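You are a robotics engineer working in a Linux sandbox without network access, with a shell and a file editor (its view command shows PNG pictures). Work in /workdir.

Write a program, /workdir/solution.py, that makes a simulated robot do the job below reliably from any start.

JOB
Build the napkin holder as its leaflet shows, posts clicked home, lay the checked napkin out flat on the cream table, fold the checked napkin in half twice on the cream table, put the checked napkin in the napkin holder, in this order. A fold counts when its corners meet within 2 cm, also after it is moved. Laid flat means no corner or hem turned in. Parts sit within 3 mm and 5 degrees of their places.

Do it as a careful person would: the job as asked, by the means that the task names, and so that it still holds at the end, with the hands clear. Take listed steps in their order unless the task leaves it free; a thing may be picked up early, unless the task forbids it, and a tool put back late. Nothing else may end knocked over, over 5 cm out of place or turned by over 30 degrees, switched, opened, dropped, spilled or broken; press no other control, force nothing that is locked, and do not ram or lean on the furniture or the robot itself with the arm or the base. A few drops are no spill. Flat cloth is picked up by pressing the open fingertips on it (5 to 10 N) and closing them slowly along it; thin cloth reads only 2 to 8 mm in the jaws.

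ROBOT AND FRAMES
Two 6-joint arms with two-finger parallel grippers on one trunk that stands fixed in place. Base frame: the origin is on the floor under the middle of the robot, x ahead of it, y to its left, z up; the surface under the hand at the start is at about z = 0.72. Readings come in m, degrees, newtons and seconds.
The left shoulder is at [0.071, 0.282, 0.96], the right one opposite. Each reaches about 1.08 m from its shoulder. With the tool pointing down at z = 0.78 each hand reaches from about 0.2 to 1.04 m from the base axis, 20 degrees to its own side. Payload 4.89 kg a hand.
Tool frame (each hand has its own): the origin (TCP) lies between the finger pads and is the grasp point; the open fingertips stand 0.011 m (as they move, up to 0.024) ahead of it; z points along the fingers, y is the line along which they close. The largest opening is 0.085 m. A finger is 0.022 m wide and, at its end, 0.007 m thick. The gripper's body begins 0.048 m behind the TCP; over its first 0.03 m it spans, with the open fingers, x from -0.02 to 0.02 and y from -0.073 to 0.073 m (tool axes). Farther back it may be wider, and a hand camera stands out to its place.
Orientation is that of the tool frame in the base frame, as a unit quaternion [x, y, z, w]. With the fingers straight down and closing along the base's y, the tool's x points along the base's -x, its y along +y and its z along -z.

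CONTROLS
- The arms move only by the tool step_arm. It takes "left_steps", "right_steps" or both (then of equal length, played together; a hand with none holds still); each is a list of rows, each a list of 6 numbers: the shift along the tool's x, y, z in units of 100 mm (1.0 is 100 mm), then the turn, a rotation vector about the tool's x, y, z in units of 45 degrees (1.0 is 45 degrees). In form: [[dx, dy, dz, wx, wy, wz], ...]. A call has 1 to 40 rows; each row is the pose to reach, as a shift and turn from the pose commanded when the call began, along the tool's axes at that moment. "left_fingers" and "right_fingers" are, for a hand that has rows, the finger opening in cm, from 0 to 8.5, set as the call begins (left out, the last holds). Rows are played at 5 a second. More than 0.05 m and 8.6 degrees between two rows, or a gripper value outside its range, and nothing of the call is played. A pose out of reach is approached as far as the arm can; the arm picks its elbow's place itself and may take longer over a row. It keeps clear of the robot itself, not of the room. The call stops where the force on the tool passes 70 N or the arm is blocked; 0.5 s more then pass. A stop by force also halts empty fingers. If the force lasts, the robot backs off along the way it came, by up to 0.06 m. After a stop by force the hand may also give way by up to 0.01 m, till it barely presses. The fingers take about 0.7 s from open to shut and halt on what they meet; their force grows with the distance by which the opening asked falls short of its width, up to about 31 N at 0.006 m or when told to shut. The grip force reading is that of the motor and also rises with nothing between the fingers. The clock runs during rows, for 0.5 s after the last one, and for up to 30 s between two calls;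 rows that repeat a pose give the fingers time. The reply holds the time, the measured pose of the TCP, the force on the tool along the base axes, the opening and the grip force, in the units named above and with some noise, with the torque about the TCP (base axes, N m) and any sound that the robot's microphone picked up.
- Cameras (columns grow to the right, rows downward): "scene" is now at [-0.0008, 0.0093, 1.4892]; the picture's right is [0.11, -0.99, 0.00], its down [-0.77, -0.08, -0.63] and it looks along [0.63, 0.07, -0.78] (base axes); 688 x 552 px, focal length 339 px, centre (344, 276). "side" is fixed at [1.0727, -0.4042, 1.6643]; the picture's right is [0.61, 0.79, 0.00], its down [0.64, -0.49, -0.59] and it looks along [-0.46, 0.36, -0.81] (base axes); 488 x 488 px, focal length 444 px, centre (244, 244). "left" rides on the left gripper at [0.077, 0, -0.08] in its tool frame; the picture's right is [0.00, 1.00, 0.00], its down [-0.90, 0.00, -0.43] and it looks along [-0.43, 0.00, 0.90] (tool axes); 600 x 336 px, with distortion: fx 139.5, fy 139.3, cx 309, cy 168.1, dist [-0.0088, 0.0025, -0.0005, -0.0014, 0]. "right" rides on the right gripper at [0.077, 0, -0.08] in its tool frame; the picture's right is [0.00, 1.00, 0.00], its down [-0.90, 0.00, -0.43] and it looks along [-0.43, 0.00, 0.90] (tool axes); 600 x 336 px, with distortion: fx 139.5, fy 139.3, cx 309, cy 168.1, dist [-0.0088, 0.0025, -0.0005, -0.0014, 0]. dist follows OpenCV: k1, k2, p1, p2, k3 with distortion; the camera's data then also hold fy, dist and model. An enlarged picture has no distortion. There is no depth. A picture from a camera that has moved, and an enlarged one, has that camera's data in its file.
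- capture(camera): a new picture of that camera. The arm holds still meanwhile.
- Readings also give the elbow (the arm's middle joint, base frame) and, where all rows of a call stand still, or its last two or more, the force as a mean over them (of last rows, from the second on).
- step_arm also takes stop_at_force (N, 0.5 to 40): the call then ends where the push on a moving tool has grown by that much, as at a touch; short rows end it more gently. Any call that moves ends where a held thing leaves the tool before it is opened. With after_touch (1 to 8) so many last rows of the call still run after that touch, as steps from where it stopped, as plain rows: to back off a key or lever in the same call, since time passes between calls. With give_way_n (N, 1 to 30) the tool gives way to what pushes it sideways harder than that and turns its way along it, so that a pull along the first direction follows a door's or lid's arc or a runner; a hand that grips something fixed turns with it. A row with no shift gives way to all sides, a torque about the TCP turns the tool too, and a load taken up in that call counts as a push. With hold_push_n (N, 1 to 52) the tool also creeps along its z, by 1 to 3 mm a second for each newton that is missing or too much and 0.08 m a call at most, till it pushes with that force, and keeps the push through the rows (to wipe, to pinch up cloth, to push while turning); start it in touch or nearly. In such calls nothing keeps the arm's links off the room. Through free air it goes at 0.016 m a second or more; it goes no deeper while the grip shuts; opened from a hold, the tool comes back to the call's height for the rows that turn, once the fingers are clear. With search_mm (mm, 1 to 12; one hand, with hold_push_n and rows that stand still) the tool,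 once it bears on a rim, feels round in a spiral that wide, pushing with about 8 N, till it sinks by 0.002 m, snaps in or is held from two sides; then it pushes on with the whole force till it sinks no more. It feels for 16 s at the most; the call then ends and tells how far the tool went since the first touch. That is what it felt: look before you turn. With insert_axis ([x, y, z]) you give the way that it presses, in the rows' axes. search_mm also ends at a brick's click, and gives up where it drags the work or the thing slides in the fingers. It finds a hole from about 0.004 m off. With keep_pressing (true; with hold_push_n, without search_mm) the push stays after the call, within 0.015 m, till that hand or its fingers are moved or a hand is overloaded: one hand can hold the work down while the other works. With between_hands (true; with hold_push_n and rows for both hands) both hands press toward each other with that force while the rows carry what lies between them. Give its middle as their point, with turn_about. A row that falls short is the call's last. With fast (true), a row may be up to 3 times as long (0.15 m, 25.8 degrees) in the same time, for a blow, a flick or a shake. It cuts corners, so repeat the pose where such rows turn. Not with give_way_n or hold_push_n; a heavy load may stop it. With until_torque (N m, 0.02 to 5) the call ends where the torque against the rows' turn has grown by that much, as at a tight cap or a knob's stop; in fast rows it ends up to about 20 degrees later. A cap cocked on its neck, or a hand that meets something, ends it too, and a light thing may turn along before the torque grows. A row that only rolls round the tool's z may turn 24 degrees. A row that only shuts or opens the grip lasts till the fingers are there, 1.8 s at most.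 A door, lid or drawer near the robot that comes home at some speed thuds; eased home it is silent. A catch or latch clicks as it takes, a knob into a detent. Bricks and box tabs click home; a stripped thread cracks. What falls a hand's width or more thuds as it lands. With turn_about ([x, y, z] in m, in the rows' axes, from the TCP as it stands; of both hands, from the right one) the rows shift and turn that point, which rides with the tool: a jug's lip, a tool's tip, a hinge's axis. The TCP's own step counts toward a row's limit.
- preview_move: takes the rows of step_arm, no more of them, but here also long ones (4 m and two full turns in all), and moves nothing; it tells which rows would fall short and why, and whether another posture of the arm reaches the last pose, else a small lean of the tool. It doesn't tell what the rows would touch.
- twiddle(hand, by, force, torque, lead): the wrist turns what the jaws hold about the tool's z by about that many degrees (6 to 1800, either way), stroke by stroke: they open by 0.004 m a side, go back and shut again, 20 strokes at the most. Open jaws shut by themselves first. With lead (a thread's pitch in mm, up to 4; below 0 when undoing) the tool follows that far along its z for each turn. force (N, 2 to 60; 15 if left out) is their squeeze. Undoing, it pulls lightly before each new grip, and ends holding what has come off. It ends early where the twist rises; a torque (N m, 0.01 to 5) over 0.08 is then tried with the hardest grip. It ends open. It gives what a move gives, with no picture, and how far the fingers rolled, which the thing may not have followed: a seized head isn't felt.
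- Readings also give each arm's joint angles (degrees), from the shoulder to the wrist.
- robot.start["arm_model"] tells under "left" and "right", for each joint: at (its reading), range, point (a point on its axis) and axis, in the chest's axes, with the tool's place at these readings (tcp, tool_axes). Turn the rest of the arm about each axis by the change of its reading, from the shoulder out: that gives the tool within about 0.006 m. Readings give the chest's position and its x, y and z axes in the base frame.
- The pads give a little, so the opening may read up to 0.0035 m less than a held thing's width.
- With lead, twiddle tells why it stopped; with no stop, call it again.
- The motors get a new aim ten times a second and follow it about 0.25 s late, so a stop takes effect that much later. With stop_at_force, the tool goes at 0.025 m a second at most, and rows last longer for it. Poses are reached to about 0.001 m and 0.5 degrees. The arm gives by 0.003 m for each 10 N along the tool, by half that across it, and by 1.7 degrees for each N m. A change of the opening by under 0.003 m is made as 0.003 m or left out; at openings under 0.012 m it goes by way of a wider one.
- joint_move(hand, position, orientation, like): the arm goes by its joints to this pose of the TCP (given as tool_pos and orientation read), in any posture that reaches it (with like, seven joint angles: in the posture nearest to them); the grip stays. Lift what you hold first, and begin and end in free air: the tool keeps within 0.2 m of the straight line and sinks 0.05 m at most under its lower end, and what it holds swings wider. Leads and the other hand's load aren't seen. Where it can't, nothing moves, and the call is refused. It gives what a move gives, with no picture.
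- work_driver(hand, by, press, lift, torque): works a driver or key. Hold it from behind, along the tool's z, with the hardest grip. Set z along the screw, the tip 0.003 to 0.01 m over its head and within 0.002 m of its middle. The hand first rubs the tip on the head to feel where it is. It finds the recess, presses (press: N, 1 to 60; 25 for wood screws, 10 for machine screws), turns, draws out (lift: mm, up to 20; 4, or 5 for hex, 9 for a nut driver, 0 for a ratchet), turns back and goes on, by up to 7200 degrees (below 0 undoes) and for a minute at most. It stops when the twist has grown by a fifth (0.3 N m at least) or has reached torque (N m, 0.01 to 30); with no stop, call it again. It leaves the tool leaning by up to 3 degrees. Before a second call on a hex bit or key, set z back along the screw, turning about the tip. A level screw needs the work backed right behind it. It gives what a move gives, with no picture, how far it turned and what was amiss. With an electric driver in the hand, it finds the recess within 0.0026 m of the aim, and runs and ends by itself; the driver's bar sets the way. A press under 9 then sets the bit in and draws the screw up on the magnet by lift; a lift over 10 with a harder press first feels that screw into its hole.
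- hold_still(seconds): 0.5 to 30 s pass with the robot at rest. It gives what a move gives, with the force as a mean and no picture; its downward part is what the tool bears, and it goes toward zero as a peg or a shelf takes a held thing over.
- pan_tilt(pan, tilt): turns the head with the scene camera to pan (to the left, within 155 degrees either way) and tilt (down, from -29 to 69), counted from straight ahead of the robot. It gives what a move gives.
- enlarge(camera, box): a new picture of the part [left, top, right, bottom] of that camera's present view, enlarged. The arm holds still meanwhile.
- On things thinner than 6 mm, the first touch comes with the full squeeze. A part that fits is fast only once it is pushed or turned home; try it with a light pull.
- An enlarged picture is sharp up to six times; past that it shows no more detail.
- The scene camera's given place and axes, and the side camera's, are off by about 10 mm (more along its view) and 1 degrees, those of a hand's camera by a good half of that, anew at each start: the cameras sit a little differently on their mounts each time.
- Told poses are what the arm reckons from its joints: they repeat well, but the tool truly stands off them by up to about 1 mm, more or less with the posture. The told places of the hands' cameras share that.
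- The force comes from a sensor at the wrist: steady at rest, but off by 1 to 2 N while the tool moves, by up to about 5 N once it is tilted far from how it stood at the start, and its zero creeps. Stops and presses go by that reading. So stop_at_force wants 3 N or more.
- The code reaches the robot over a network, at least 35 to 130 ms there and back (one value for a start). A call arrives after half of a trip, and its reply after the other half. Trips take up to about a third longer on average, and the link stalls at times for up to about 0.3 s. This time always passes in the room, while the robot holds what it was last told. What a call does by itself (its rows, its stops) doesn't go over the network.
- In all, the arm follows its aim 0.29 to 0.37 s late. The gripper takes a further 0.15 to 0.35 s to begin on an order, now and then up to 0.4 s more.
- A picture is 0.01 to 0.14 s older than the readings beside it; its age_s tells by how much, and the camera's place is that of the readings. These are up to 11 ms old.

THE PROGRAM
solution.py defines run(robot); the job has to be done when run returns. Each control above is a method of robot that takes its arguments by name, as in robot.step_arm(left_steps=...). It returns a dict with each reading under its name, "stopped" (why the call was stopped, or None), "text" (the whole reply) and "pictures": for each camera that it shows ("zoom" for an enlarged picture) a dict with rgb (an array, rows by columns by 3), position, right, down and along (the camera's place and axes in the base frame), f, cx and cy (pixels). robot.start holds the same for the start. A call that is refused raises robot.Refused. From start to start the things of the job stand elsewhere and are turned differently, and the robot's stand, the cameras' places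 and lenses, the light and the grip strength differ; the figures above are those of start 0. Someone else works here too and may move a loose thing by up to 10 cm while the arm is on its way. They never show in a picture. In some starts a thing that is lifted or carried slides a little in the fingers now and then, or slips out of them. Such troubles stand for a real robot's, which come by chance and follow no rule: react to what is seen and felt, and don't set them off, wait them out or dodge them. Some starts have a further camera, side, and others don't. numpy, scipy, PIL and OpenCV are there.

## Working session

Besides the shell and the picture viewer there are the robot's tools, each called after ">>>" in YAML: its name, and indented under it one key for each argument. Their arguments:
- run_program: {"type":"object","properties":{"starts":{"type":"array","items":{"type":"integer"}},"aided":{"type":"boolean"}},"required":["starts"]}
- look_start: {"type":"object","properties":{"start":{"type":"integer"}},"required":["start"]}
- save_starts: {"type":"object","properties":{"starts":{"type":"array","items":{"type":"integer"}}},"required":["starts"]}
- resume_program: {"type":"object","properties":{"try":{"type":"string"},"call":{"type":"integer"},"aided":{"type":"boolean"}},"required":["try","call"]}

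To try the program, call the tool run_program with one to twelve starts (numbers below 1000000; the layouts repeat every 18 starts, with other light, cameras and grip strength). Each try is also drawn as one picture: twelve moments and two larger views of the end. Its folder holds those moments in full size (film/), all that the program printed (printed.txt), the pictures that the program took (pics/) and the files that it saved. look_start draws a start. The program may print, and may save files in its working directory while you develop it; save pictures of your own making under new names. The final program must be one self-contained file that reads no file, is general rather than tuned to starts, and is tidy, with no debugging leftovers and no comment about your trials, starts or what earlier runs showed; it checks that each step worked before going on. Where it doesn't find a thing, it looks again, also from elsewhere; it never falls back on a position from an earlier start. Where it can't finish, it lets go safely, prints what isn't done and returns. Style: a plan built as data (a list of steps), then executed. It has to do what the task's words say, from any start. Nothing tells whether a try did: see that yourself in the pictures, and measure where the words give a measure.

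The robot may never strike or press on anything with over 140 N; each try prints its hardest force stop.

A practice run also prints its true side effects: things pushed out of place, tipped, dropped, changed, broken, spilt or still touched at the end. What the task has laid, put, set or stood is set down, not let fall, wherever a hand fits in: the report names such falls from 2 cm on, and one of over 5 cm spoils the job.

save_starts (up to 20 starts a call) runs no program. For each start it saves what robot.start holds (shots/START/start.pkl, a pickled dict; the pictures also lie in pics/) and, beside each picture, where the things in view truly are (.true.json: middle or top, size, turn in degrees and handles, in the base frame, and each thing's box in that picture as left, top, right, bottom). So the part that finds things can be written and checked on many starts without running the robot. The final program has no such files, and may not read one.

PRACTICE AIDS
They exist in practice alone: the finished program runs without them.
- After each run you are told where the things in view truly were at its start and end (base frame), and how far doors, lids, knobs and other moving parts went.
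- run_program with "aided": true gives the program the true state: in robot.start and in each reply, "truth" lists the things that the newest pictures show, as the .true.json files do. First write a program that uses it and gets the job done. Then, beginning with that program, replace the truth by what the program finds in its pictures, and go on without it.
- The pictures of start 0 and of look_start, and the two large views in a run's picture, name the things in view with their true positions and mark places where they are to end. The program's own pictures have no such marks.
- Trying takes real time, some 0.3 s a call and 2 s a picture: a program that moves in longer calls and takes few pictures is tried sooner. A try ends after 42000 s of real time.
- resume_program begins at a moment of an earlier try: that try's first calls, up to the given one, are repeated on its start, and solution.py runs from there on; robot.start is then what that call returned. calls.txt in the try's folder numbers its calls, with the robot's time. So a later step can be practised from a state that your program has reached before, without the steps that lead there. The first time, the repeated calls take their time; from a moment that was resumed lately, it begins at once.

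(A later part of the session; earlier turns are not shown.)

```bash
cd /workdir && cat src/fold.py src/main.py src/dev.py
```

```text
# ---------------------------------------------------------------- folding the napkin

FOLD_BITE, FIRM, HALF = 0.06, 14, 0.156
LANDING = ((-0.158, 0.19, 0), (-0.148, 0.15, 0), (-0.053, 0.112, 0), (0.032, 0.028, 0.57), (0.062, 0.008, 1))
LEAVING = ((0.092, 0.028, 0.85), (0.095, 0.12, 0.3))
Fold = collections.namedtuple("Fold", "cost tools spin way centre lean")


def line_pinches(bench, ends, acrosses):
    """The ways for both hands to pinch at the two ends of a line, as (cost, tools)."""
    found = []
    for order in ((0, 1), (1, 0)):
        if unit(ends[order[0]] - ends[order[1]])[1] > -0.3:
            options = [contacts(bench, hand, ends[k], acrosses[k], FOLD_BITE) for hand, k in zip(HANDS, order)]
            found += both_contacts(bench, options, [np.zeros(3)] * 2)
    return found


def swinging(bench, tools, place, spin, height, spread=0.0):
    """The stops that carry the hanging napkin to that place and turn it on the way."""
    start = held_line(tools)[0]
    for share in np.linspace(0, 1, 2 + int(abs(spin) / 25))[:-1]:
        yield swung(bench, tools, start + share * (at_height(place, TABLE) - start) + UP * height, share * spin, AHEAD, 0, spread)


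def fold_course(bench, plan, tools, spread=0.0):
    """The stops that hang the halves up, those that draw them onto the table, the front one underneath, and those
    that take the open fingers off them."""
    def along(path):
        return (swung(bench, tools, plan.centre + plan.way * s + UP * z, plan.spin, plan.way, plan.lean * leaned, spread)
                for s, z, leaned in path)

    return swinging(bench, tools, plan.centre + plan.way * LANDING[0][0], plan.spin, 0.18, spread), along(LANDING), along(LEAVING)


def best_fold(bench, starts, width, sequel):
    """The cheapest fold that the arms can do, or None. `starts` holds (cost, tools, front); `sequel` tells the cost of
    the next step for a napkin that was drawn that way onto that place."""
    blocks, plans, known, best = bench.blocks(), [], {}, None
    for angle, x, y in itertools.product(range(0, 360, 30), (0, -0.04, -0.08, 0.05), (0, -0.05, 0.06, 0.12)):
        way, centre = direction(angle), bench.spot + vec(x, y, 0)
        if clearance(bench, rim_of(centre - way * 0.035, way, HALF + 0.08, width), blocks[1:]) > 0.01:
            for (cost, tools, front), lean in itertools.product(starts, (35, 20)):
                spin = wrap(angle - heading(front))
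                if abs(spin) < 115:
                    cost += 2 * norm(centre - bench.spot) + abs(spin) / 200 + abs(wrap(angle, 90)) / 200 + (35 - lean) / 20
                    plans.append(Fold(cost, tools, spin, way, centre, lean))
    for plan in sorted(plans, key=lambda plan: plan.cost):
        if best is not None and plan.cost > best.cost - 0.1:
            break
        key = id(plan.centre)
        if plan.cost + known.get(key, 0) < (best.cost if best else np.inf) and passes(
                bench, plan.tools, itertools.chain(*fold_course(bench, plan, plan.tools)), blocks):
            if key not in known:
                known[key] = sequel(plan.centre, plan.way)
            if plan.cost + known[key] < (best.cost if best else np.inf):
                best = plan._replace(cost=plan.cost + known[key])
    return best


def first_fold(bench, napkin):
    """The plan for the first fold. A corner that curls up could get tucked in if its half landed underneath."""
    starts, curls = [], [max(0, gap - 0.002) for gap, _, _ in napkin.gaps()[:4]]
    for k in range(2):
        a, b, c, d = np.roll(napkin.corners, -k, 0)
        ends = np.array([a + b, d + c]) / 2
        inward = unit(ends[1] - ends[0]) * 0.03
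        front = np.cross(UP, inward) * np.sign(np.cross(UP, inward) @ (b - a))
        risks = max(curls[k + 1], curls[k + 2]), max(curls[k], curls[k - 1])
        for cost, tools in line_pinches(bench, at_table(ends + (inward, -inward)), (unit(b - a), unit(c - d))):
            starts += [(0.5 * cost + 60 * risk, tools, front * sense) for risk, sense in zip(risks, (1, -1))]

    def sequel(centre, way):
        pinches = line_pinches(bench, centre + np.outer((1, -1), way) * (HALF / 2 - 0.015), [np.cross(UP, way)] * 2)
        return min((cost for cost, _ in pinches), default=np.inf) * 0.7

    return best_fold(bench, starts, SIDE, sequel)


def at_table(points):
    return np.array([at_height(point, TABLE) for point in points])


def strip_ends(napkin):
    """The middles of the halved napkin's two ends and those of its two long edges."""
    middle, long, short = napkin.box()
    ends = np.array([np.mean([napkin.edge(middle + short * k, long * sense) for k in (-0.3, 0.3)], axis=0) for sense in (1, -1)])
    return at_table(ends), at_table([napkin.edge(ends.mean(0), short * sense) for sense in (1, -1)])


def second_fold(bench, napkin):
    ends, edges = strip_ends(napkin)
    inward, across = unit(edges[1] - edges[0]) * 0.012, unit(ends[0] - ends[1])
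    starts = [(0.7 * cost, tools, np.cross(UP, inward) * sense)
              for cost, tools in line_pinches(bench, edges + (inward, -inward), (across, across)) for sense in (1, -1)]

    def sequel(centre, way):
        plan = best_stowing(bench, centre + way * HALF / 2, way)
        return np.inf if plan is None else plan.cost

    return best_fold(bench, starts, SIDE / 2, sequel)


def fold(bench, napkin, plan, push, stretch):
    """Pinch up the middle line, so that the halves hang together, and draw them onto the table."""
    if plan is None:
        bench.folds = -1
        raise Trouble("the napkin does not lie within reach for the fold")
    dbg_plan('fold', plan.tools)
    note('plan', round(plan.cost, 2), 'spin', round(plan.spin), 'way', round(heading(plan.way)), 'lean', plan.lean, plan.centre[:2])
    hover(bench, plan.tools, FOLD_BITE)
    check_unmoved(bench, "left", napkin)
    bench.folds = -1
    pinch(bench, plan.tools, {hand: np.zeros(3) for hand in HANDS}, push)
    dbg_hands(bench, 'shut', HANDS)
    tools = present(bench, HANDS)
    carry(bench, [next(fold_course(bench, plan, tools)[0])], 0.12)
    lifting, landing, leaving = map(list, fold_course(bench, plan, tools, draw_taut(bench, stretch) if stretch else 0.0))
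    dbg_hands(bench, 'hang', HANDS[:1])
    bench.napkin, bench.trail = plan.centre, -plan.way
    carry(bench, lifting[1:] + landing, 0.1)
    dbg_hands(bench, 'down', HANDS[:1])
    release(bench, 0.022, leaving)
    return see_napkin(bench)


def fold_once(bench):
    napkin, bench.seen = bench.seen or see_napkin(bench), None
    napkin = fold(bench, napkin, first_fold(bench, napkin) if napkin.flat else None, PUSH, 0.01)
    if not napkin.measures(SIDE, HALF):
        raise Trouble("the halves do not meet")
    bench.folds, bench.seen = 1, napkin


def fold_again(bench):
    napkin, bench.seen = bench.seen or see_napkin(bench), None
    napkin = fold(bench, napkin, second_fold(bench, napkin) if napkin.measures(SIDE, HALF) else None, FIRM, 0)
    if not napkin.measures(HALF, HALF):
        raise Trouble("the quarters do not meet")
    bench.folds, bench.seen = 2, napkin


# ---------------------------------------------------------------- putting it away

EDGE_BITE = 0.05
OVER_WALL = ((-0.165, 0.215, 0), (-0.165, 0.165, 0), (-0.1, 0.15, 10), (-0.04, 0.11, 20), (0.01, 0.06, 20), (0.04, 0.032, 15),
             (0.055, 0.022, 10))
Stowing = collections.namedtuple("Stowing", "cost tools drag spin way")


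def stow_course(bench, plan, tools):
    """The stops that hang the folded napkin up and draw it over the holder's side, which bends its end back."""
    middle, start = at_height(bench.holder[:3, 3], TABLE), held_line(tools)[0]
    yield swung(bench, tools, start + plan.drag + UP * 0.07, 0, AHEAD, 0)
    yield from swinging(bench, tools, middle + plan.way * OVER_WALL[0][0], plan.spin, OVER_WALL[0][1])
    for along, z, lean in OVER_WALL:
        yield swung(bench, tools, middle + plan.way * along + UP * z, plan.spin, plan.way, lean)


def best_stowing(bench, edge, front):
    """The cheapest way to take the napkin at that place of its last fold, which faces `front`, into the holder."""
    plans, drag, blocks = [], -front * EDGE_BITE / 2, bench.blocks()
    for hand, k in itertools.product(HANDS, range(4)):
        way = direction(heading(bench.holder[:3, 0]) + 90 * k)
        # Other things may lie close behind the holder and to its right.
        spin, crowded = wrap(heading(way) - heading(front)), max(0, way[1], -way[0])
        for cost, tool in contacts(bench, hand, edge - front * (0.035 - EDGE_BITE / 2), front, EDGE_BITE)[:4]:
            # The outer finger has to reach down to the table while the inner one stands on the cloth.
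            tool = touching(apply(tool, UP * tip_reach(EDGE_BITE)), leaning(front, 3) @ tool[:3, :3], EDGE_BITE)
            plans.append(Stowing(cost + abs(spin) / 400 + crowded, {hand: tool}, drag, spin, way))
    return next((plan for plan in sorted(plans, key=lambda plan: plan.cost)
                 if passes(bench, plan.tools, stow_course(bench, plan, plan.tools), blocks)), None)


def see_into_holder(bench):
    """The outline of the napkin in the holder, or None."""
    view = look_down(bench, bench.holder[:3, 3], 0.36, 0.17)
    napkin, _ = trace(view, bench.holder[:3, 3], lambda points: on_holder(bench, points, 0.08), PLATE_TOP + 0.004)
    dbg_cloth(bench, view, napkin, True)
    return napkin


def put_away(bench):
    """Take the napkin by its last fold, where all its layers buckle up together, and lay it in the holder."""
    napkin, bench.seen = bench.seen or see_napkin(bench), None
    check_holder(bench)
    middle, *sides = napkin.box()
    front = max(sides, key=lambda side: abs(side @ bench.trail))
    front = -unit(front) * np.sign(front @ bench.trail)
    plan = best_stowing(bench, at_height(napkin.edge(middle, front), TABLE), front) if napkin.measures(HALF, HALF) else None
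    if plan is None:
        bench.folds = -1
        raise Trouble("the napkin no longer lies folded within reach")
    hands = list(plan.tools)
    dbg_plan('stow', plan.tools)
    note('plan', round(plan.cost, 2), 'spin', round(plan.spin), 'way', round(heading(plan.way)))
    hover(bench, plan.tools, EDGE_BITE)
    check_unmoved(bench, hands[0], napkin)
    bench.folds = -1
    pinch(bench, plan.tools, {hands[0]: plan.drag}, FIRM)
    dbg_hands(bench, 'shut', hands)
    stops = list(stow_course(bench, plan, present(bench, hands)))
    carry(bench, stops[:-len(OVER_WALL) + 1], 0.12)
    dbg_hands(bench, 'hang', hands)
    carry(bench, stops[-len(OVER_WALL) + 1:], 0.08)
    dbg_hands(bench, 'in', hands)
    release(bench, 0.035, [{hands[0]: shifted(bench.rig.tool(hands[0]), plan.way * 0.005 + UP * z)} for z in (0.04, 0.12)])
    bench.napkin = at_height(bench.holder[:3, 3], TABLE)
    napkin = see_into_holder(bench)
    if napkin is None or not on_holder(bench, napkin.rim, -0.015).all():
        raise Trouble("the napkin does not lie in the holder")
    bench.folds = 2


# ---------------------------------------------------------------- the plan

Step = collections.namedtuple("Step", "name action arguments recovery attempts")


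def recover_part(bench):
    sort_out_parts(bench)


def recover_napkin(bench):
    """Put the cloth down; tells the step to go back to if its folds are lost."""
    bench.seen = None
    free_hands(bench)
    return LAY_FLAT if bench.folds < 0 else None


def clear_hands(bench):
    for hand in HANDS:
        bench.park(hand)


LAY_FLAT = Step("lay the napkin out flat", lay_flat, (), recover_napkin, 2)
PLAN = [
    Step("find the base and its parts", get_bearings, (), None, 3),
    Step("click the far left post home", fit_part, (("post", 0),), recover_part, 5),
    Step("click the far right post home", fit_part, (("post", 3),), recover_part, 5),
    Step("click the near left post home", fit_part, (("post", 1),), recover_part, 5),
    Step("click the near right post home", fit_part, (("post", 2),), recover_part, 5),
    Step("slide the left slat in", fit_part, (LEFT_SLAT,), recover_part, 5),
    Step("slide the right slat in", fit_part, (RIGHT_SLAT,), recover_part, 5),
    Step("slide the near slat in", fit_part, (NEAR_SLAT,), recover_part, 5),
    Step("slide the far slat in", fit_part, (FAR_SLAT,), recover_part, 5),
    Step("make room for the napkin", make_room, (), None, 3),
    LAY_FLAT,
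    Step("fold the napkin in half", fold_once, (), recover_napkin, 5),
    Step("fold the napkin in half again", fold_again, (), recover_napkin, 5),
    Step("put the napkin in the holder", put_away, (), recover_napkin, 4),
    Step("take the hands away", clear_hands, (), None, 2),
]


def run(robot):
    bench, failures, index, recovery = Bench(robot), collections.Counter(), 0, None
    while index < len(PLAN):
        step = PLAN[index]
        try:
            earlier, recovery = recovery and recovery(bench), None
            if earlier:
                index = PLAN.index(earlier)
                continue
            note('STEP', step.name, round(time.time() - T0))
            step.action(bench, *step.arguments)
            index += 1
        except TimeUp:
            return print('TIME UP in', step.name)
        except (Trouble, robot.Refused) as trouble:
            print(f"{step.name}: {trouble}")
            note('TROUBLE', trouble)
            failures[index] += 1
            recovery = step.recovery
            if failures[index] >= step.attempts:
                print("Not done:", "; ".join(step.name for step in PLAN[index:]))
                return
    print("Done.", round(time.time() - T0))
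import os, time, pickle
np.set_printoptions(precision=4, suppress=True, linewidth=150)
START = int(os.getcwd().split('start')[-1].split('_')[0]) if 'start' in os.getcwd() else -1
T0 = time.time()
_call = Rig.call
def _logged(self, name, **k):
    r = _call(self, name, **k)
    self.n = getattr(self, 'n', 0) + 1
    extra = [l for l in r['text'].split('\n') if not l.startswith(('t:', 'left_', 'right_', 'chest', 'head', 'left j', 'right j')) and 'times; it has' not in l]
    with open('log.txt', 'a') as f:
        f.write(f"#{self.n} t={self.state['t']} real={time.time()-T0:.0f} {name} " + str({a: (len(b) if a.endswith('_steps') else b) for a, b in k.items()}) + ''.join(
            f" | {h[0]} {self.state[h+'_tool_pos']} F{self.state[h+'_ft_force']} o={self.state[h+'_opening']} g={self.state[h+'_gripper_force']}" for h in HANDS if h + '_steps' in k) + ' ' + ' / '.join(extra) + '\n')
    return r
Rig.call = _logged
def note(*a):
    with open('log.txt', 'a') as f:
        print('   >>', *a, file=f)
def truth(rig, name):
    return [t for t in rig.state.get('truth', []) if t['name'] == name]
def snap(rig, cam, p, rad, tag):
    "dev picture about world point p"
    if cam in HANDS:
        c = dict(f=139.5, cx=309, cy=168); d = apply(np.linalg.inv(rig.tool(cam)), p) - vec(.077, 0, -.08)
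        v = vec(d[1], d @ vec(-.903, 0, -.43), d @ vec(-.43, 0, .903)); W, H = 600, 336
    else:
        if not hasattr(rig, 'sc') or rig.sc[0] != rig.state['head pan, tilt']:
            rig.sc = rig.state['head pan, tilt'], rig.call('capture', camera='scene')['pictures']['scene']
        c = rig.sc[1]; d = p - c['position']; v = vec(d @ c['right'], d @ c['down'], d @ c['along']); H, W = c['rgb'].shape[:2]
    u = c['cx'] + c['f'] * v[0] / v[2]; w = c['cy'] + c['f'] * v[1] / v[2]; r = c['f'] * rad / v[2]
    rx = min(r * W / H, W / 2); r = min(r, H / 2); u = np.clip(u, rx, W - rx); w = np.clip(w, r, H - r)
    pic = rig.call('enlarge', camera=cam, box=[int(u - rx), int(w - r), int(u + rx), int(w + r)])['pictures']['zoom']
    cv2.imwrite(f's{rig.n:03d}_{tag}.png', pic['rgb'][:, :, ::-1])
    return pic
def dbg(view, tag, *things):
    global DBG
    DBG = globals().get('DBG', 0) + 1
    k = 2 if tag == 'stock' else 1
    im = cv2.resize(view.rgb, None, fx=k, fy=k, interpolation=cv2.INTER_CUBIC)
    for shape, frame in things:
        for p in visible_edges(view, shape, frame, [t for t in things if t[0] is not shape])[1]:
            cv2.circle(im, (int((p[0] * k + (k - 1) / 2) * 8), int((p[1] * k + (k - 1) / 2) * 8)), 5, (0, 255, 0), -1, cv2.LINE_AA, 3)
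    cv2.imwrite(f'd{DBG:03d}_{tag}.jpg', im[:, :, ::-1])
    pickle.dump((dict(rgb=view.rgb, told=view.told, frame=view.frame, f=view.f, centre=view.centre, white=view.white, fingers=[(s.boxes, f) for s, f in view.fingers]), [(s.boxes, f) for s, f in things]), open(f'd{DBG:03d}_{tag}.pkl', 'wb'))
    note('pic', DBG, tag)
LAST = {}
def _px(napkin, p):
    c = napkin.plan.cells(p); return int((napkin.plan.count - c[1]) * 2), int((napkin.plan.count - c[0]) * 2)
def dbg_cloth(bench, view, napkin, whole):
    global DBG
    DBG = globals().get('DBG', 0) + 1
    t = truth(bench.rig, 'checked napkin'); t = t[0] if t else None
    pickle.dump((dict(rgb=view.rgb, told=view.told, frame=view.frame, f=view.f, centre=view.centre, white=view.white, fingers=[(s.boxes, f) for s, f in view.fingers]), []), open(f'd{DBG:03d}_cloth.pkl', 'wb'))
    pickle.dump(dict(truth=t, table=bench.table, holder=bench.holder, spot=bench.spot, trail=bench.trail, back=(bench.back, bench.back_end), middle=None if napkin is None else napkin.middle, call=bench.rig.n, fitted=list(bench.fitted), eyes={h: (e.mount, e.trim, e.white, e.lens.f, e.lens.centre) for h, e in bench.eyes.items()}, more={k: v for k, v in vars(bench).items() if k not in ('rig', 'eyes', 'fitted', 'loose', 'load')}), open(f'd{DBG:03d}_state.pk', 'wb'))
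    if napkin is None:
        cv2.imwrite(f'c{DBG:03d}.jpg', view.rgb[:, :, ::-1]); return note('pic', DBG, 'no napkin')
    im = np.nan_to_num(napkin.plan.draw(view, view.rgb.astype(np.float32)))[::-1, ::-1, ::-1].astype(np.uint8)
    im = cv2.resize(im, None, fx=2, fy=2, interpolation=cv2.INTER_CUBIC)
    for p in napkin.rim[::3]: cv2.circle(im, _px(napkin, p), 1, (0, 255, 255), -1)
    sq = napkin.share > 0.6
    if sq: cv2.polylines(im, [np.array([_px(napkin, p) for p in napkin.corners])], True, (0, 160, 0), 1)
    for k, p in enumerate(t['own_corners'] if t else []): cv2.circle(im, _px(napkin, np.array(p)), 5, (0, 0, 255), 2); cv2.putText(im, str(k), _px(napkin, np.array(p) + (0.01, 0, 0)), 0, 0.6, (0, 0, 255), 2)
    _, a, b = napkin.box()
    text = f"#{bench.rig.n} a={napkin.share:.3f} box={norm(a):.3f}x{norm(b):.3f}" + (f" gap={max(g[0] for g in napkin.gaps()):.3f}" if sq else '') + (f" open={t['lies_open']} top={t['top_z']}" if t else '')
    u, v = _px(napkin, napkin.middle); u, v = np.clip(u, 270, 630), np.clip(v, 270, 630)
    LAST.update(im=im, napkin=napkin, name=f'c{DBG:03d}.jpg', crop=(slice(v - 270, v + 270), slice(u - 270, u + 270)))
    cv2.putText(im, text, (u - 268, v + 262), 0, 0.48, (0, 0, 0), 3); cv2.putText(im, text, (u - 268, v + 262), 0, 0.48, (255, 255, 255), 1)
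    cv2.imwrite(LAST['name'], im[LAST['crop']])
    c = np.array(t['own_corners']) if t else None
    note('cloth', DBG, text, '' if whole else 'CUT', '' if t is None else f"d={[round(1000 * norm(c[i] - c[j])) for i, j in ((0, 1), (1, 2), (2, 3), (3, 0), (0, 2), (1, 3))]} z={(1000 * (c[:, 2] - TABLE)).round().astype(int).tolist()}")
def dbg_plan(tag, tools):
    for hand, T in tools.items():
        p = apply(T, UP * 0.02); y = T[:3, 1] * (0.008 if tag == 'sweep' else 0.028)
        if LAST:
            cv2.line(LAST['im'], _px(LAST['napkin'], p - y), _px(LAST['napkin'], p + y), (255, 0, 255) if hand == 'left' else (0, 255, 0), 3)
            cv2.imwrite(LAST['name'], LAST['im'][LAST['crop']])
    note(tag, [(h[0], T[:2, 3].round(3).tolist(), round(swing_and_yaw(T[:3, :3])[1]), round(np.degrees(np.arccos(min(1, -T[2, 2]))))) for h, T in tools.items()])
def dbg_map(free):
    cv2.imwrite('map.png', cv2.resize(free[::-1, ::-1].astype(np.uint8) * 255, None, fx=2, fy=2, interpolation=cv2.INTER_NEAREST))
def dbg_hands(bench, tag, hands, box=(195, 90, 425, 280)):
    if not DETAIL: return
    for h in hands:
        pic = bench.rig.call('enlarge', camera=h, box=list(box))['pictures']['zoom']
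        cv2.imwrite(f's{bench.rig.n:03d}{h[0]}_{tag}.jpg', pic['rgb'][:, 60:-60, ::-1])
        t = truth(bench.rig, 'checked napkin')
        if t:
            c = np.array(t[0]['own_corners']); k = apply(np.linalg.inv(bench.rig.tool(h)), c) * 1000
            note(tag, 'o', bench.rig.opening(h), ((c - (0, 0, TABLE)) * 1000).round().astype(int).tolist(), 'd', [round(1000 * norm(c[i] - c[j])) for i, j in ((0, 1), (1, 2), (2, 3), (3, 0), (0, 2), (1, 3))], 'tool', k[np.linalg.norm(k, axis=1) < 50].round().astype(int).tolist())
DETAIL = True
CAP = 5400
def dbg_cap():
    if time.time() - T0 > CAP: raise TimeUp()
class TimeUp(Exception): pass

def _lenient(self, length, width):
    _, long, short = self.box()
    return -0.04 < norm(long) - length < 0.05 and -0.04 < norm(short) - width < 0.05
Outline.measures = _lenient
CAP = 3200

def dbg_flat(napkin, tries):
    return napkin.flat
def dbg_hang(bench):
    if not DETAIL: return
    rig = bench.rig; p = (rig.place('left') + rig.place('right')) / 2 - UP * 0.17
    if 'side' in rig.robot.start['pictures']:
        c = rig.robot.start['pictures']['side']; d = p - c['position']; v = vec(d @ c['right'], d @ c['down'], d @ c['along'])
        r = c['f'] * 0.3 / v[2]; u, w = (np.clip(c[k] + c['f'] * v[i] / v[2], r, 488 - r) for i, k in enumerate(('cx', 'cy')))
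        pic = rig.call('enlarge', camera='side', box=[int(u - r), int(w - r), int(u + r), int(w + r)])['pictures']['zoom']
        cv2.imwrite(f's{rig.n:03d}s_hang.jpg', pic['rgb'][:, :, ::-1])
    try: snap(rig, 'scene', p, 0.25, 'hang')
    except Exception as e: note('snap', e)
FINE = [(0.028, 0.05), (0.02, 0.04), (None, 0.04)][START % 3]
FLIP, LIGHT = START // 3 % 2 == 0, (3, 4.5)[START // 6 % 2]
note('VARIANT', FINE, FLIP, LIGHT)
```

```bash
cd /workdir && grep -n -E "stopped|force" runs/060_start81/log.txt | grep -v "stop_at_force" | cut -c1-330 | head -20; echo; grep -n "TROUBLE" runs/060_start81/log.txt | cut -c1-200; echo; tail -42 runs/060_start73/log.txt | head -24 | cut -c1-300
```

```text
107:#63 t=98.8 real=115 step_arm {'hold_push_n': 12, 'search_mm': 4, 'insert_axis': [0.7043711141599902, -0.0007560294743570484, 0.7098315025105942], 'right_steps': 5} | r [0.587, 0.0358, 0.7692] F[-2.6, -1.2, 3.9] o=0.03 g=26.8 the right tool went since the first touch: [0.0009, 0.0002, -0.0084] / heard: snap / stopped in row 5
143:#82 t=133.1 real=164 step_arm {'hold_push_n': 12, 'search_mm': 4, 'insert_axis': [0.7051827836209414, 0.0024011436635531964, 0.7090214920534691], 'right_steps': 5} | r [0.3902, 0.255, 0.771] F[2.4, 0.6, -0.8] o=0.03 g=26.7 the right tool went since the first touch: [-0.0028, 0.0002, 0.0004] / stopped in row 5 (right hand): i
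188:#106 t=169.4 real=209 step_arm {'hold_push_n': 12, 'search_mm': 4, 'insert_axis': [-0.7053694850640241, -4.890583105015096e-05, 0.7088398176941902], 'right_steps': 5} | r [0.3934, 0.0349, 0.7681] F[2.5, 1.4, -2.3] o=0.03 g=26.7 the right tool went since the first touch: [-0.0003, 0.0003, -0.0079] / heard: snap / stopped in r
698:#462 t=851.6 real=1910 step_arm {'hold_push_n': 4.5, 'left_steps': 5, 'left_fingers': 0.8, 'right_steps': 5, 'right_fingers': 0.8} | l [0.2885, 0.1907, 0.7455] F[-1.8, 2.0, 0.7] o=0.0039 g=1.4 | r [0.288, -0.0617, 0.7451] F[-0.4, -0.4, 1.7] o=0.0059 g=0.0 stops so far: 1, the hardest at 147 N / stopped in row 1 (left hand): 
699:#463 t=852.5 real=1915 step_arm {'left_steps': 5, 'left_fingers': 0.0, 'right_steps': 5, 'right_fingers': 0.0} | l [0.2888, 0.1904, 0.7443] F[4.4, -2.3, 4.1] o=0.0023 g=26.9 | r [0.2879, -0.0617, 0.7454] F[-0.9, 0.5, 0.8] o=0.0023 g=26.7 stops so far: 2, the hardest at 147 N / stopped in row 1 (left hand): the force on the t
883:#606 t=1164.6 real=3068 step_arm {'left_steps': 5, 'right_steps': 5} | l [0.3016, -0.0648, 0.7921] F[0.7, 0.2, -0.9] o=0.0706 g=0.0 | r [0.5587, -0.0843, 0.7927] F[0.5, 0.5, -0.8] o=0.0698 g=0.1 stops so far: 2, the hardest at 147 N / stopped in row 4 (right hand): the held thing left the tool; the commanded pose is now the 
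924:#638 t=1227.9 real=3226 step_arm {'left_steps': 3} | l [0.5899, 0.1598, 0.78] F[0.5, 0.0, -1.5] o=0.0842 g=0.1 stops so far: 2, the hardest at 147 N / stopped in row 3 (left hand): the held thing left the tool; the commanded pose is now the measured one
938:#650 t=1253.0 real=3284 step_arm {'left_steps': 3} | l [0.2933, -0.0787, 0.78] F[0.9, 0.3, -1.3] o=0.0823 g=0.1 stops so far: 2, the hardest at 147 N / stopped in row 3 (left hand): the held thing left the tool; the commanded pose is now the measured one
952:#662 t=1277.7 real=3330 step_arm {'left_steps': 3} | l [0.4781, -0.0761, 0.7856] F[0.7, 0.0, -0.7] o=0.0823 g=0.1 stops so far: 2, the hardest at 147 N / stopped in row 3 (left hand): the held thing left the tool; the commanded pose is now the measured one
969:#676 t=1303.5 real=3382 step_arm {'left_steps': 3} | l [0.3187, 0.1506, 0.7809] F[0.9, -0.1, -1.3] o=0.0839 g=0.1 stops so far: 2, the hardest at 147 N / stopped in row 3 (left hand): the held thing left the tool; the commanded pose is now the measured one
976:#682 t=1315.0 real=3405 step_arm {'left_steps': 3} | l [0.507, 0.1381, 0.7809] F[0.7, 0.2, -1.7] o=0.0823 g=0.0 stops so far: 2, the hardest at 147 N / stopped in row 3 (left hand): the held thing left the tool; the commanded pose is now the measured one

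807:   >> TROUBLE the cloth has slipped from the fingers

#533 t=1112.3 real=2568 step_arm {'left_steps': 14} | l [0.7687, 0.1049, 1.1717] F[0.5, 0.6, 0.5] o=0.0019 g=26.5 left hand out of reach, approached as far as the arm can: row 1 (row 1: the arm would meet the other arm; short by 0.029 m and 0.0 degrees)
#534 t=1115.1 real=2578 step_arm {'left_steps': 4, 'left_fingers': 6.0} | l [0.7689, 0.1047, 1.1717] F[0.2, -0.2, 0.7] o=0.06 g=0.0 
#535 t=1116.5 real=2582 step_arm {'left_steps': 6} | l [0.7688, 0.1051, 1.2132] F[0.1, -0.1, 0.7] o=0.06 g=0.1 left hand out of reach, approached as far as the arm can: row 3 (row 3: the arm would meet the other arm; short by 0.019 m and 0.0 degrees)
#536 t=1118.3 real=2588 step_arm {'left_steps': 5, 'right_steps': 5} | l [0.7136, 0.2097, 1.2121] F[0.7, -0.5, 0.4] o=0.06 g=0.1 | r [0.5499, 0.149, 1.1196] F[0.7, -0.2, -1.4] o=0.0004 g=28.0 
#537 t=1122.3 real=2600 step_arm {'left_steps': 15} | l [0.3315, 0.7509, 1.0809] F[0.6, -0.7, 0.5] o=0.06 g=0.1 
#538 t=1127.0 real=2618 step_arm {'right_steps': 20} | r [0.3288, -0.7497, 1.0778] F[-0.1, 0.4, -0.1] o=0.0004 g=27.6 
#539 t=1131.5 real=2632 step_arm {'left_steps': 18, 'left_fingers': 8.5} | l [0.7707, 0.027, 1.0991] F[0.4, 0.9, 0.6] o=0.0852 g=0.1 
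#540 t=1131.5 real=2633 enlarge {'camera': 'left', 'box': [196, 0, 419, 183]} 
   >> pic 69 no napkin
#541 t=1134.7 real=2642 step_arm {'left_steps': 11, 'left_fingers': 8.5} | l [0.729, 0.0727, 1.1389] F[1.2, -0.4, 0.7] o=0.0852 g=0.2 
#542 t=1134.7 real=2643 enlarge {'camera': 'left', 'box': [196, 0, 418, 183]} 
   >> pic 70 no napkin
#543 t=1137.9 real=2652 step_arm {'left_steps': 11, 'left_fingers': 8.5} | l [0.7686, 0.3284, 1.18] F[0.2, -0.5, 1.1] o=0.0852 g=0.0 
#544 t=1137.9 real=2653 enlarge {'camera': 'left', 'box': [195, 0, 418, 183]} 
   >> pic 71 no napkin
#545 t=1142.4 real=2669 step_arm {'left_steps': 13} | l [0.3295, 0.749, 1.0837] F[0.0, -0.3, 0.3] o=0.0852 g=0.0 
#546 t=1146.9 real=2677 step_arm {'right_steps': 14, 'right_fingers': 8.5} | r [0.7658, -0.2694, 1.197] F[0.0, 0.2, -0.8] o=0.0848 g=0.1 
#547 t=1146.9 real=2678 enlarge {'camera': 'right', 'box': [195, 0, 419, 184]} 
   >> pic 72 no napkin
#548 t=1150.2 real=2680 step_arm {'right_steps': 7, 'right_fingers': 8.5} | r [0.7685, -0.5677, 1.1992] F[-0.3, 0.5, -0.4] o=0.0848 g=0.0 
#549 t=1150.2 real=2680 enlarge {'camera': 'right', 'box': [192, 0, 419, 182]} 
   >> pic 73 no napkin
   >> TROUBLE the napkin does not show on the table
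#550 t=1154.3 real=2684 step_arm {'right_steps': 11} | r [0.3296, -0.7517, 1.0823] F[0.3, 0.7, -0.2] o=0.0848 g=0.0 
```

```bash
cd /workdir && cat src/bench.py
```

```text
# ---------------------------------------------------------------- the work place and the ways through it

def block(middle, half, axes=None):
    return pose(middle, axes), np.asarray(half, float)


def block_of(shape, frame):
    return frame @ pose(shape.middle), shape.half


def room_around(balls, blocks):
    """The least distance between balls, rows of (middle, radius), and blocks."""
    frames, halves = np.array([b[0] for b in blocks]), np.array([b[1] for b in blocks])
    beyond = np.abs((balls[:, :3] - frames[:, None, :3, 3]) @ frames[:, :3, :3]) - halves[:, None]
    return float((np.linalg.norm(np.maximum(beyond, 0), axis=2) + np.minimum(beyond.max(2), 0) - balls[:, 3]).min())


@functools.cache
def hand_balls(opening):
    """Balls that fill the hand and its camera; the larger ones are oversized to keep them farther off."""
    tip, y = tip_reach(opening), opening / 2
    half = [(x, y + 0.0035, tip - z, 0.0035) for x in (-0.008, 0, 0.008) for z in (0.003, 0.011)]
    half += [(x, y + 0.007, tip - z, 0.007) for x in (-0.004, 0.004) for z in (0.021, 0.033)]
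    half += [(0, y + 0.016, tip - 0.052, 0.016), (0, 0.045 + opening / 8, -0.064, 0.024), (0, 0.015, -0.068, 0.024)]
    middle = [(0, 0, -0.105, 0.048), (0, 0, -0.15, 0.052), (0, 0, -0.2, 0.055), (0.083, 0, -0.09, 0.027)]
    return np.array(half + [(x, -y, z, r) for x, y, z, r in half] + middle)


class Part:
    def __init__(self, shape, frame):
        self.shape, self.frame = shape, frame

    @property
    def place(self):
        return self.frame[:3, 3]


class Load:
    """A part in a hand: `frame` is its frame in the tool's, `origin` where it was taken from."""

    def __init__(self, part, hand, grip, frame):
        self.shape, self.origin, self.hand, self.grip, self.frame = part.shape, part.frame, hand, grip, frame

    def tool(self, frame):
        """The tool pose that puts the part in that frame."""
        return frame @ np.linalg.inv(self.frame)


class Bench:
    """What is known of the table and the things on it; moves the hands past them."""

    def __init__(self, robot):
        self.rig = Rig(robot)
        self.eyes = {hand: Eye(self.rig, hand) for hand in HANDS}
        self.holder = self.table = self.heap = self.load = None
        self.back, self.back_end = 2.0, 2.0
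        self.spot = self.napkin = self.seen = self.trail = None
        self.folds, self.spoilt = 0, []
        self.fitted, self.loose, self.clicked = {}, [], set()

    def things(self, skip=None):
        """The plate and the parts, as (shape, frame)."""
        if self.holder is None:
            return []
        return ([(PLATE, self.holder)] + [(shape, self.holder @ SEATS[seat]) for seat, shape in self.fitted.items()]
                + [(part.shape, part.frame) for part in self.loose if part is not skip])

    def fixtures(self):
        """The table, the robot's stand and trunk, and whatever stands behind the work and beside the table."""
        lean = turn((0, 1, 0), 30)
        blocks = [block((1, 0, TABLE - 1), (2, 2, 1)), block((-0.1, 0, 0.4), (0.28, 0.7, 0.4)), block((-0.2, 0, 0.5), (0.25, 0.06, 1)),
                  block(vec(self.back, self.back_end - 2, TABLE) + lean[:, 0], (1, 2, 0.33), lean)]
        if self.table is not None:
            (near, _, _), (far, left, _) = self.table.min(0), self.table.max(0)
            blocks += [block((near + 1, left + 1.12, TABLE), (1, 1, 0.2)), block((far + 1.01, 0, TABLE + 1.11), (1, 3, 1))]
        return blocks

    def blocks(self, skip=None):
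        """All that the hands have to miss: the fixtures and the things."""
        blocks = self.fixtures()
        blocks += [block_of(SLAB if shape is PLATE else shape, frame) for shape, frame in self.things(skip)]
        if self.holder is not None:
            blocks += [(self.holder @ pose(peg), vec(0.004, 0.004, 0.009)) for peg in PEGS]
        return blocks + ([] if self.heap is None else [self.heap])

    def room(self, hand, tool, opening, blocks, loaded=False):
        """The least distance of hand and wrist from the blocks; below 0 also where the arm can't take the pose."""
        arm = self.rig.arms[hand]
        if arm.margin(tool) < 4:
            return -1.0
        balls = hand_balls(round(opening, 3)).copy()
        if loaded and self.load is not None and self.load.hand == hand:
            balls = np.r_[balls, np.c_[apply(self.load.frame, self.load.shape.corners), np.full(8, 0.005)]]
        balls[:, :3] = apply(tool, balls[:, :3])
        other_arm = block(arm.root * (1, -1, 1) + (0.09, 0, 0.24), (0.13, 0.14, 0.35))
        return room_around(np.r_[balls, np.c_[arm.solve(tool)[1][2:], np.full(3, 0.075)]], blocks + [other_arm])

    def passable(self, hand, stops, blocks):
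        for begin, end in zip(stops, stops[1:]):
            between, angle = self.rig.arms[hand].line(begin, end)
            count = 2 + int(max(norm(end[:3, 3] - begin[:3, 3]) / 0.04, angle / 8))
            if min(self.room(hand, between(k / count), 0.06, blocks, True) for k in range(1, count)) < 0:
                return False
        return True

    def travel(self, hand, goal, fingers=None, speed=0.24):
        """Up, across and down to the goal, by the lowest way that is free."""
        here, blocks, root = self.rig.tool(hand), self.blocks(), self.rig.arms[hand].root
        for height, drawn_in in itertools.product((0.83, 0.92, 1.05), (False, True)):
            stops = [shifted(frame, UP * max(0, height - frame[2, 3])) for frame in (here, goal)]
            if drawn_in:
                out = heading(stops[0][:3, 3] + stops[1][:3, 3] - 2 * root)
                yaw = sum(self.rig.arms[hand].yaw(frame) for frame in stops) / 2
                stops.insert(1, pose(at_height(root + direction(out) * 0.5, height + 0.05), facing(yaw)))
            if self.passable(hand, stops, blocks):
                break
        else:
            raise Trouble(f"no free way for the {hand} hand")
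        stops = [b for a, b in zip([here] + stops, stops + [goal]) if not np.allclose(a, b)]
        reply = self.rig.move(hand, *stops or [goal], fingers=fingers, speed=speed)
        if reply["stopped"] or norm(self.rig.place(hand) - goal[:3, 3]) > 0.01:
            raise Trouble(f"the {hand} hand did not get there: {reply['stopped']}")

    def park(self, hand):
        side = 1 if hand == "left" else -1
        spot = vec(0.33, side * 0.75, 1.08)
        if norm(self.rig.place(hand) - spot) > 0.05:
            self.travel(hand, pose(spot, facing(side * 20)))

    def take_over(self, hand):
        """Get the other arm out of this one's way."""
        self.park(HANDS[hand == "left"])

    def viewpoint(self, hand, target, distance, yaw=0.0):
        """A pose from which the hand's camera sees the target from as straight above as the arm allows."""
        out, blocks = heading(target - self.rig.arms[hand].root), self.blocks()
        for lean in (-10, 0, 10, 20, 30, 40, 50):
            tool = self.eyes[hand].aim(target, distance, turn(direction(out - 90), lean) @ facing(yaw))
            if self.room(hand, tool, 0.085, blocks) > 0.02:
                return tool
        return None

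    def view(self, hand, points, distance, yaw=0.0):
        """Go and look at the points from above."""
        tool = self.viewpoint(hand, np.mean(points, axis=0), distance, yaw)
        if tool is None:
            raise Trouble(f"the {hand} hand's camera can't get there")
        self.take_over(hand)
        self.travel(hand, tool, fingers=0.085)
        return self.eyes[hand].look(points)

    def nearer_hand(self, place):
        return min(HANDS, key=lambda hand: abs(norm(at_height(place - self.rig.arms[hand].root, 0)) - 0.5))

    def supports(self, middle, half, cell):
        """Points of a grid about `middle` on the table or on the plate."""
        places = Plan(middle, half, cell).grid().reshape(-1, 3)
        places = places[inside(self.table, places) > -0.01]
        on_plate = np.abs(apply(np.linalg.inv(self.holder), places)[:, :2]).max(1) < SLAB.half[0]
        places[on_plate, 2] = self.holder[2, 3]
        return places


def area(middle, half, height=0.05):
    """The corners of a box that stands on the table."""
    return at_height(middle, TABLE + height / 2) + SIGNS * (half, half, height / 2)


# ---------------------------------------------------------------- grips and regrips

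SEATS = {("post", k): pose(PEGS[k] + UP * POST.half[2]) for k in range(4)}
SEATS |= {("slat", k): pose((PEGS[k] + PEGS[(k + 1) % 4]) / 2 + UP * 0.028, turn(UP, 90 * k)) for k in range(4)}
LEFT_SLAT, NEAR_SLAT, RIGHT_SLAT, FAR_SLAT = (("slat", k) for k in range(4))
SYMMETRIES = {POST: [pose((0, 0, 0), turn(UP, 90 * k)) for k in range(4)],
              SLAT: [np.diag([a, b, a * b, 1.0]) for a in (1, -1) for b in (1, -1)]}


class Grip:
    """A tool pose in a part's frame, as deep as the fingertips can go and stay within the part's outline."""

    def __init__(self, shape, closing, angle, shift=0.0, spare=0.003):
        y = np.eye(3)[closing]
        z = turn(y, angle) @ np.eye(3)[3 - closing]
        x, point = np.cross(y, z), vec(shift, 0, 0)
        ahead = np.abs(z) > 0.1
        depth = ((shape.half - spare - point * np.sign(z) - 0.011 * np.abs(x))[ahead] / np.abs(z[ahead])).min()
        self.frame = pose(point + z * (min(depth, 0.018) - TIP), np.column_stack([x, y, z]))
        self.width, self.centred = 2 * shape.half[closing], shift == 0
        self.cost = 12 * abs(shift) + 40 * (spare - 0.003)
        ends = apply(np.linalg.inv(self.frame), shape.corners) - (0.077, 0, -0.08)
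        self.cost += 0.6 * (np.degrees(np.arctan2(ends[:, 0], ends[:, 2])).max() > 21)


GRIPS = {POST: [Grip(POST, 1, quarter + angle) for quarter in (0, 90, 180, 270) for angle in (0, 20, 33, 45, 57, 70)],
         SLAT: [Grip(SLAT, 1, angle, shift, spare) for angle in (-40, -20, 0, 20, 40)
                for shift in (0, -0.03, 0.03, -0.06, 0.06) for spare in (0.006, 0.016)]}
PLAY = 0.011


def backed(tool, shape):
    """Where a hand waits and looks before it goes to that pose."""
    return shifted(tool, UP * (0.04 if shape is POST else 0.06) - tool[:3, 2] * 0.05)


def holds(bench, shape, frame, blocks, hands=HANDS):
    """The ways to hold a part that rests in that frame: (hand, grip) -> (cost, tool pose)."""
    found = {}
    for symmetry, grip in itertools.product(SYMMETRIES[shape], GRIPS[shape]):
        tool = frame @ symmetry @ grip.frame
        if abs(tool[2, 1]) > 0.3 or tool[2, 2] > -0.5:
            continue
        for hand in hands:
            arm, opening = bench.rig.arms[hand], grip.width + PLAY
            margin = arm.margin(shifted(tool, UP * 0.1))
            if margin < 6 or bench.room(hand, tool, opening, blocks) < 0.001 or arm.margin(backed(tool, shape)) < 6:
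                continue
            cost = (grip.cost + 1 + tool[2, 2] + max(0, 25 - margin) / 25 + 0.3 * (hand == "left")
                    + max(0, 0.012 - bench.room(hand, tool, opening, blocks[1:])) * 80)
            if cost < found.get((hand, grip), (np.inf,))[0]:
                found[hand, grip] = cost, tool
    return found


def best_leg(first, second):
    """The cheapest way to hold a part at both ends of a carry, as (cost, hand, grip, pick pose, put pose)."""
    legs = [(1 + first[key][0] + second[key][0], *key, first[key][1], second[key][1]) for key in first if key in second]
    return min(legs, key=lambda leg: leg[0], default=(np.inf,) + (None,) * 4)


def rests(bench, part, blocks):
    """Free frames in which the part could be put down for a new grip."""
    reach, plate = norm(part.shape.half) + 0.03, len(bench.fixtures())
    free = [place for place in bench.supports(bench.holder[:3, 3], 0.5, 0.05)
            if inside(bench.table, place) > reach and room_around(np.r_[place + UP * (reach + 0.002), reach][None], blocks) > 0
            and room_around(np.r_[place + UP * 0.013, reach][None], blocks[1:plate] + blocks[plate + 1:]) > 0
            and abs(np.abs(apply(np.linalg.inv(bench.holder), place)[:2]).max() - SLAB.half[0]) > reach]
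    spots = []
    for place in sorted(free, key=lambda place: norm(place - part.place) + norm(place - bench.holder[:3, 3])):
        if len(spots) < 5 and all(norm(place - spot) > 0.12 for spot in spots):
            spots.append(place)
    kinds = [(np.eye(3), yaw) for yaw in range(0, 90 if part.shape is POST else 180, 30)]
    kinds += [(LYING, yaw) for yaw in range(0, 360, 30) if part.shape is POST]
    return [resting(part.shape, turn(UP, yaw) @ axes, spot) for spot in spots for axes, yaw in kinds]


def route(bench, part, goal):
    """The cheapest way to get the part to the goal, with up to two regrips: its cost, its first leg and
    whether that leg ends at the goal."""
    blocks = bench.blocks(skip=part)
    start, end = holds(bench, part.shape, part.frame, blocks), holds(bench, part.shape, goal, blocks)
    direct = best_leg(start, end)
    options = [(direct[0], direct, True)]
    if start and end and direct[0] > 4:
        stops = [holds(bench, part.shape, frame, blocks) for frame in rests(bench, part, blocks)]
        lasts = [best_leg(stop, end)[0] for stop in stops]
        for stop, last in zip(stops, lasts):
            first = best_leg(start, stop)
            if first[0] < np.inf:
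                last = min([last] + [best_leg(stop, other)[0] + more for other, more in zip(stops, lasts) if more < last])
                options.append((first[0] + last, first, False))
    return min(options, key=lambda option: option[0])
```

```bash
cd /workdir && sed -n 686,702p runs/060_start81/log.txt | cut -c1-520; echo ----; sed -n '/#527 /,/#533 /p' runs/060_start73/log.txt | cut -c1-400
```

```text
#453 t=834.2 real=1884 step_arm {'right_steps': 16} | r [0.3327, -0.7496, 1.0795] F[0.0, -0.2, 0.2] o=0.0698 g=0.0 
#454 t=837.9 real=1887 step_arm {'left_steps': 15, 'left_fingers': 8.5} | l [0.4805, 0.0715, 1.0979] F[0.0, 0.1, -1.0] o=0.085 g=0.2 
#455 t=837.9 real=1887 enlarge {'camera': 'left', 'box': [196, 0, 418, 184]} 
   >> cloth 68 #455 a=0.438 box=0.306x0.278 open=0.42 top=0.748  d=[236, 243, 305, 287, 24, 373] z=[1, 11, 15, 6]
   >> round [('l', [0.289, 0.19], -59, 0), ('r', [0.288, -0.063], 50, 0)]
   >> plan sq 1.18 0.89  apex right bite 0.05 spin 91 way -90 run 0.09 [0.4351 0.0703]
#456 t=840.5 real=1890 step_arm {'left_steps': 8, 'left_fingers': 5.0} | l [0.2879, 0.3097, 0.8818] F[0.2, -0.4, -0.9] o=0.0503 g=0.1 
#457 t=843.8 real=1892 step_arm {'right_steps': 13, 'right_fingers': 5.0} | r [0.2888, -0.1828, 0.8821] F[0.0, 0.4, -0.1] o=0.0499 g=0.2 
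#458 t=845.5 real=1894 step_arm {'left_steps': 5, 'right_steps': 5} | l [0.2888, 0.1899, 0.8404] F[-0.2, -0.1, -1.1] o=0.0503 g=0.1 | r [0.2888, -0.0633, 0.8423] F[-0.8, 0.3, -0.2] o=0.0499 g=0.1 
#459 t=846.9 real=1895 step_arm {'left_steps': 4, 'right_steps': 4} | l [0.2891, 0.1897, 0.7665] F[0.7, -0.2, -0.6] o=0.0503 g=0.1 | r [0.2884, -0.0629, 0.7657] F[-0.6, 0.0, 0.3] o=0.0499 g=0.1 
#460 t=848.6 real=1899 step_arm {'stop_at_force': 6, 'left_steps': 5, 'right_steps': 5} | l [0.2891, 0.1903, 0.7425] F[0.4, -0.1, -0.8] o=0.0503 g=0.1 | r [0.2875, -0.0631, 0.7431] F[-0.3, 0.1, 0.4] o=0.0499 g=0.0 
#461 t=850.1 real=1904 step_arm {'hold_push_n': 4.5, 'left_steps': 4, 'right_steps': 4} | l [0.289, 0.1903, 0.741] F[-0.6, 0.9, 5.6] o=0.0507 g=0.4 | r [0.2877, -0.0625, 0.7414] F[-0.9, -0.5, 5.5] o=0.0503 g=0.8 
#462 t=851.6 real=1910 step_arm {'hold_push_n': 4.5, 'left_steps': 5, 'left_fingers': 0.8, 'right_steps': 5, 'right_fingers': 0.8} | l [0.2885, 0.1907, 0.7455] F[-1.8, 2.0, 0.7] o=0.0039 g=1.4 | r [0.288, -0.0617, 0.7451] F[-0.4, -0.4, 1.7] o=0.0059 g=0.0 stops so far: 1, the hardest at 147 N / stopped in row 1 (left hand): the force on the tool passed its limit at 147 N (the readings are from after the stop); the commanded pose is now the measured one
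#463 t=852.5 real=1915 step_arm {'left_steps': 5, 'left_fingers': 0.0, 'right_steps': 5, 'right_fingers': 0.0} | l [0.2888, 0.1904, 0.7443] F[4.4, -2.3, 4.1] o=0.0023 g=26.9 | r [0.2879, -0.0617, 0.7454] F[-0.9, 0.5, 0.8] o=0.0023 g=26.7 stops so far: 2, the hardest at 147 N / stopped in row 1 (left hand): the force on the tool passed its limit at 83 N (the readings are from after the stop); the commanded pose is now the measured one
   >> pinch [(0.0023, 26.9), (0.0023, 26.7)]
#464 t=854.2 real=1925 step_arm {'hold_push_n': 6, 'right_steps': 5} | r [0.288, -0.0616, 0.745] F[-0.4, 0.5, 0.6] o=0.0023 g=26.7 stops so far: 2, the hardest at 147 N
#465 t=858.4 real=1947 step_arm {'hold_push_n': 6, 'right_steps': 9, 'right_fingers': 7.000000000000001} | r [0.2834, -0.0572, 0.7359] F[0.5, 0.3, 5.6] o=0.0714 g=2.0 stops so far: 2, the hardest at 147 N
----
#527 t=1099.0 real=2516 step_arm {'hold_push_n': 6, 'left_steps': 4, 'right_steps': 4} | l [0.8493, 0.1379, 0.7436] F[-0.5, -0.5, 6.8] o=0.04 g=0.8 | r [0.5593, 0.1209, 0.7439] F[-1.2, -0.6, 6.1] o=0.04 g=1.5 
#528 t=1102.4 real=2527 step_arm {'hold_push_n': 6, 'left_steps': 5, 'left_fingers': 0.8, 'right_steps': 5, 'right_fingers': 0.8} | l [0.849, 0.1376, 0.7455] F[-1.2, 0.1, 6.5] o=0.0072 g=0.2 | r [0.5593, 0.1205, 0.7456] F[0.9, -0.8, 7.6] o=0.0065 g=1.4 
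#529 t=1104.2 real=2534 step_arm {'left_steps': 5, 'left_fingers': 0.0, 'right_steps': 5, 'right_fingers': 0.0} | l [0.8487, 0.1376, 0.7456] F[-1.0, 0.1, 1.3] o=0.0019 g=27.1 | r [0.559, 0.1204, 0.7461] F[1.4, 0.6, 0.6] o=0.0016 g=31.6 
   >> pinch [(0.0019, 27.1), (0.0016, 31.6)]
#530 t=1107.8 real=2549 step_arm {'left_steps': 13, 'right_steps': 13} | l [0.8632, 0.2859, 1.1206] F[0.2, -1.0, 0.4] o=0.0019 g=26.8 | r [0.5851, 0.2774, 1.1203] F[0.3, -0.8, -1.1] o=0.0004 g=27.7 
   >> TROUBLE the cloth has slipped from the fingers
#531 t=1108.9 real=2554 step_arm {'left_steps': 2} | l [0.8634, 0.2856, 1.1727] F[0.4, 0.2, 0.4] o=0.0019 g=26.6 
#532 t=1111.3 real=2564 step_arm {'left_steps': 10} | l [0.7687, 0.105, 1.1717] F[0.5, 0.6, 0.6] o=0.0019 g=27.0 left hand out of reach, approached as far as the arm can: row 8 (row 8: the arm would meet the other arm; short by 0.028 m and 1.0 degrees)
#533 t=1112.3 real=2568 step_arm {'left_steps': 14} | l [0.7687, 0.1049, 1.1717] F[0.5, 0.6, 0.5] o=0.0019 g=26.5 left hand out of reach, approached as far as the arm can: row 1 (row 1: the arm would meet the other arm; short by 0.029 m and 0.0 degrees)
```

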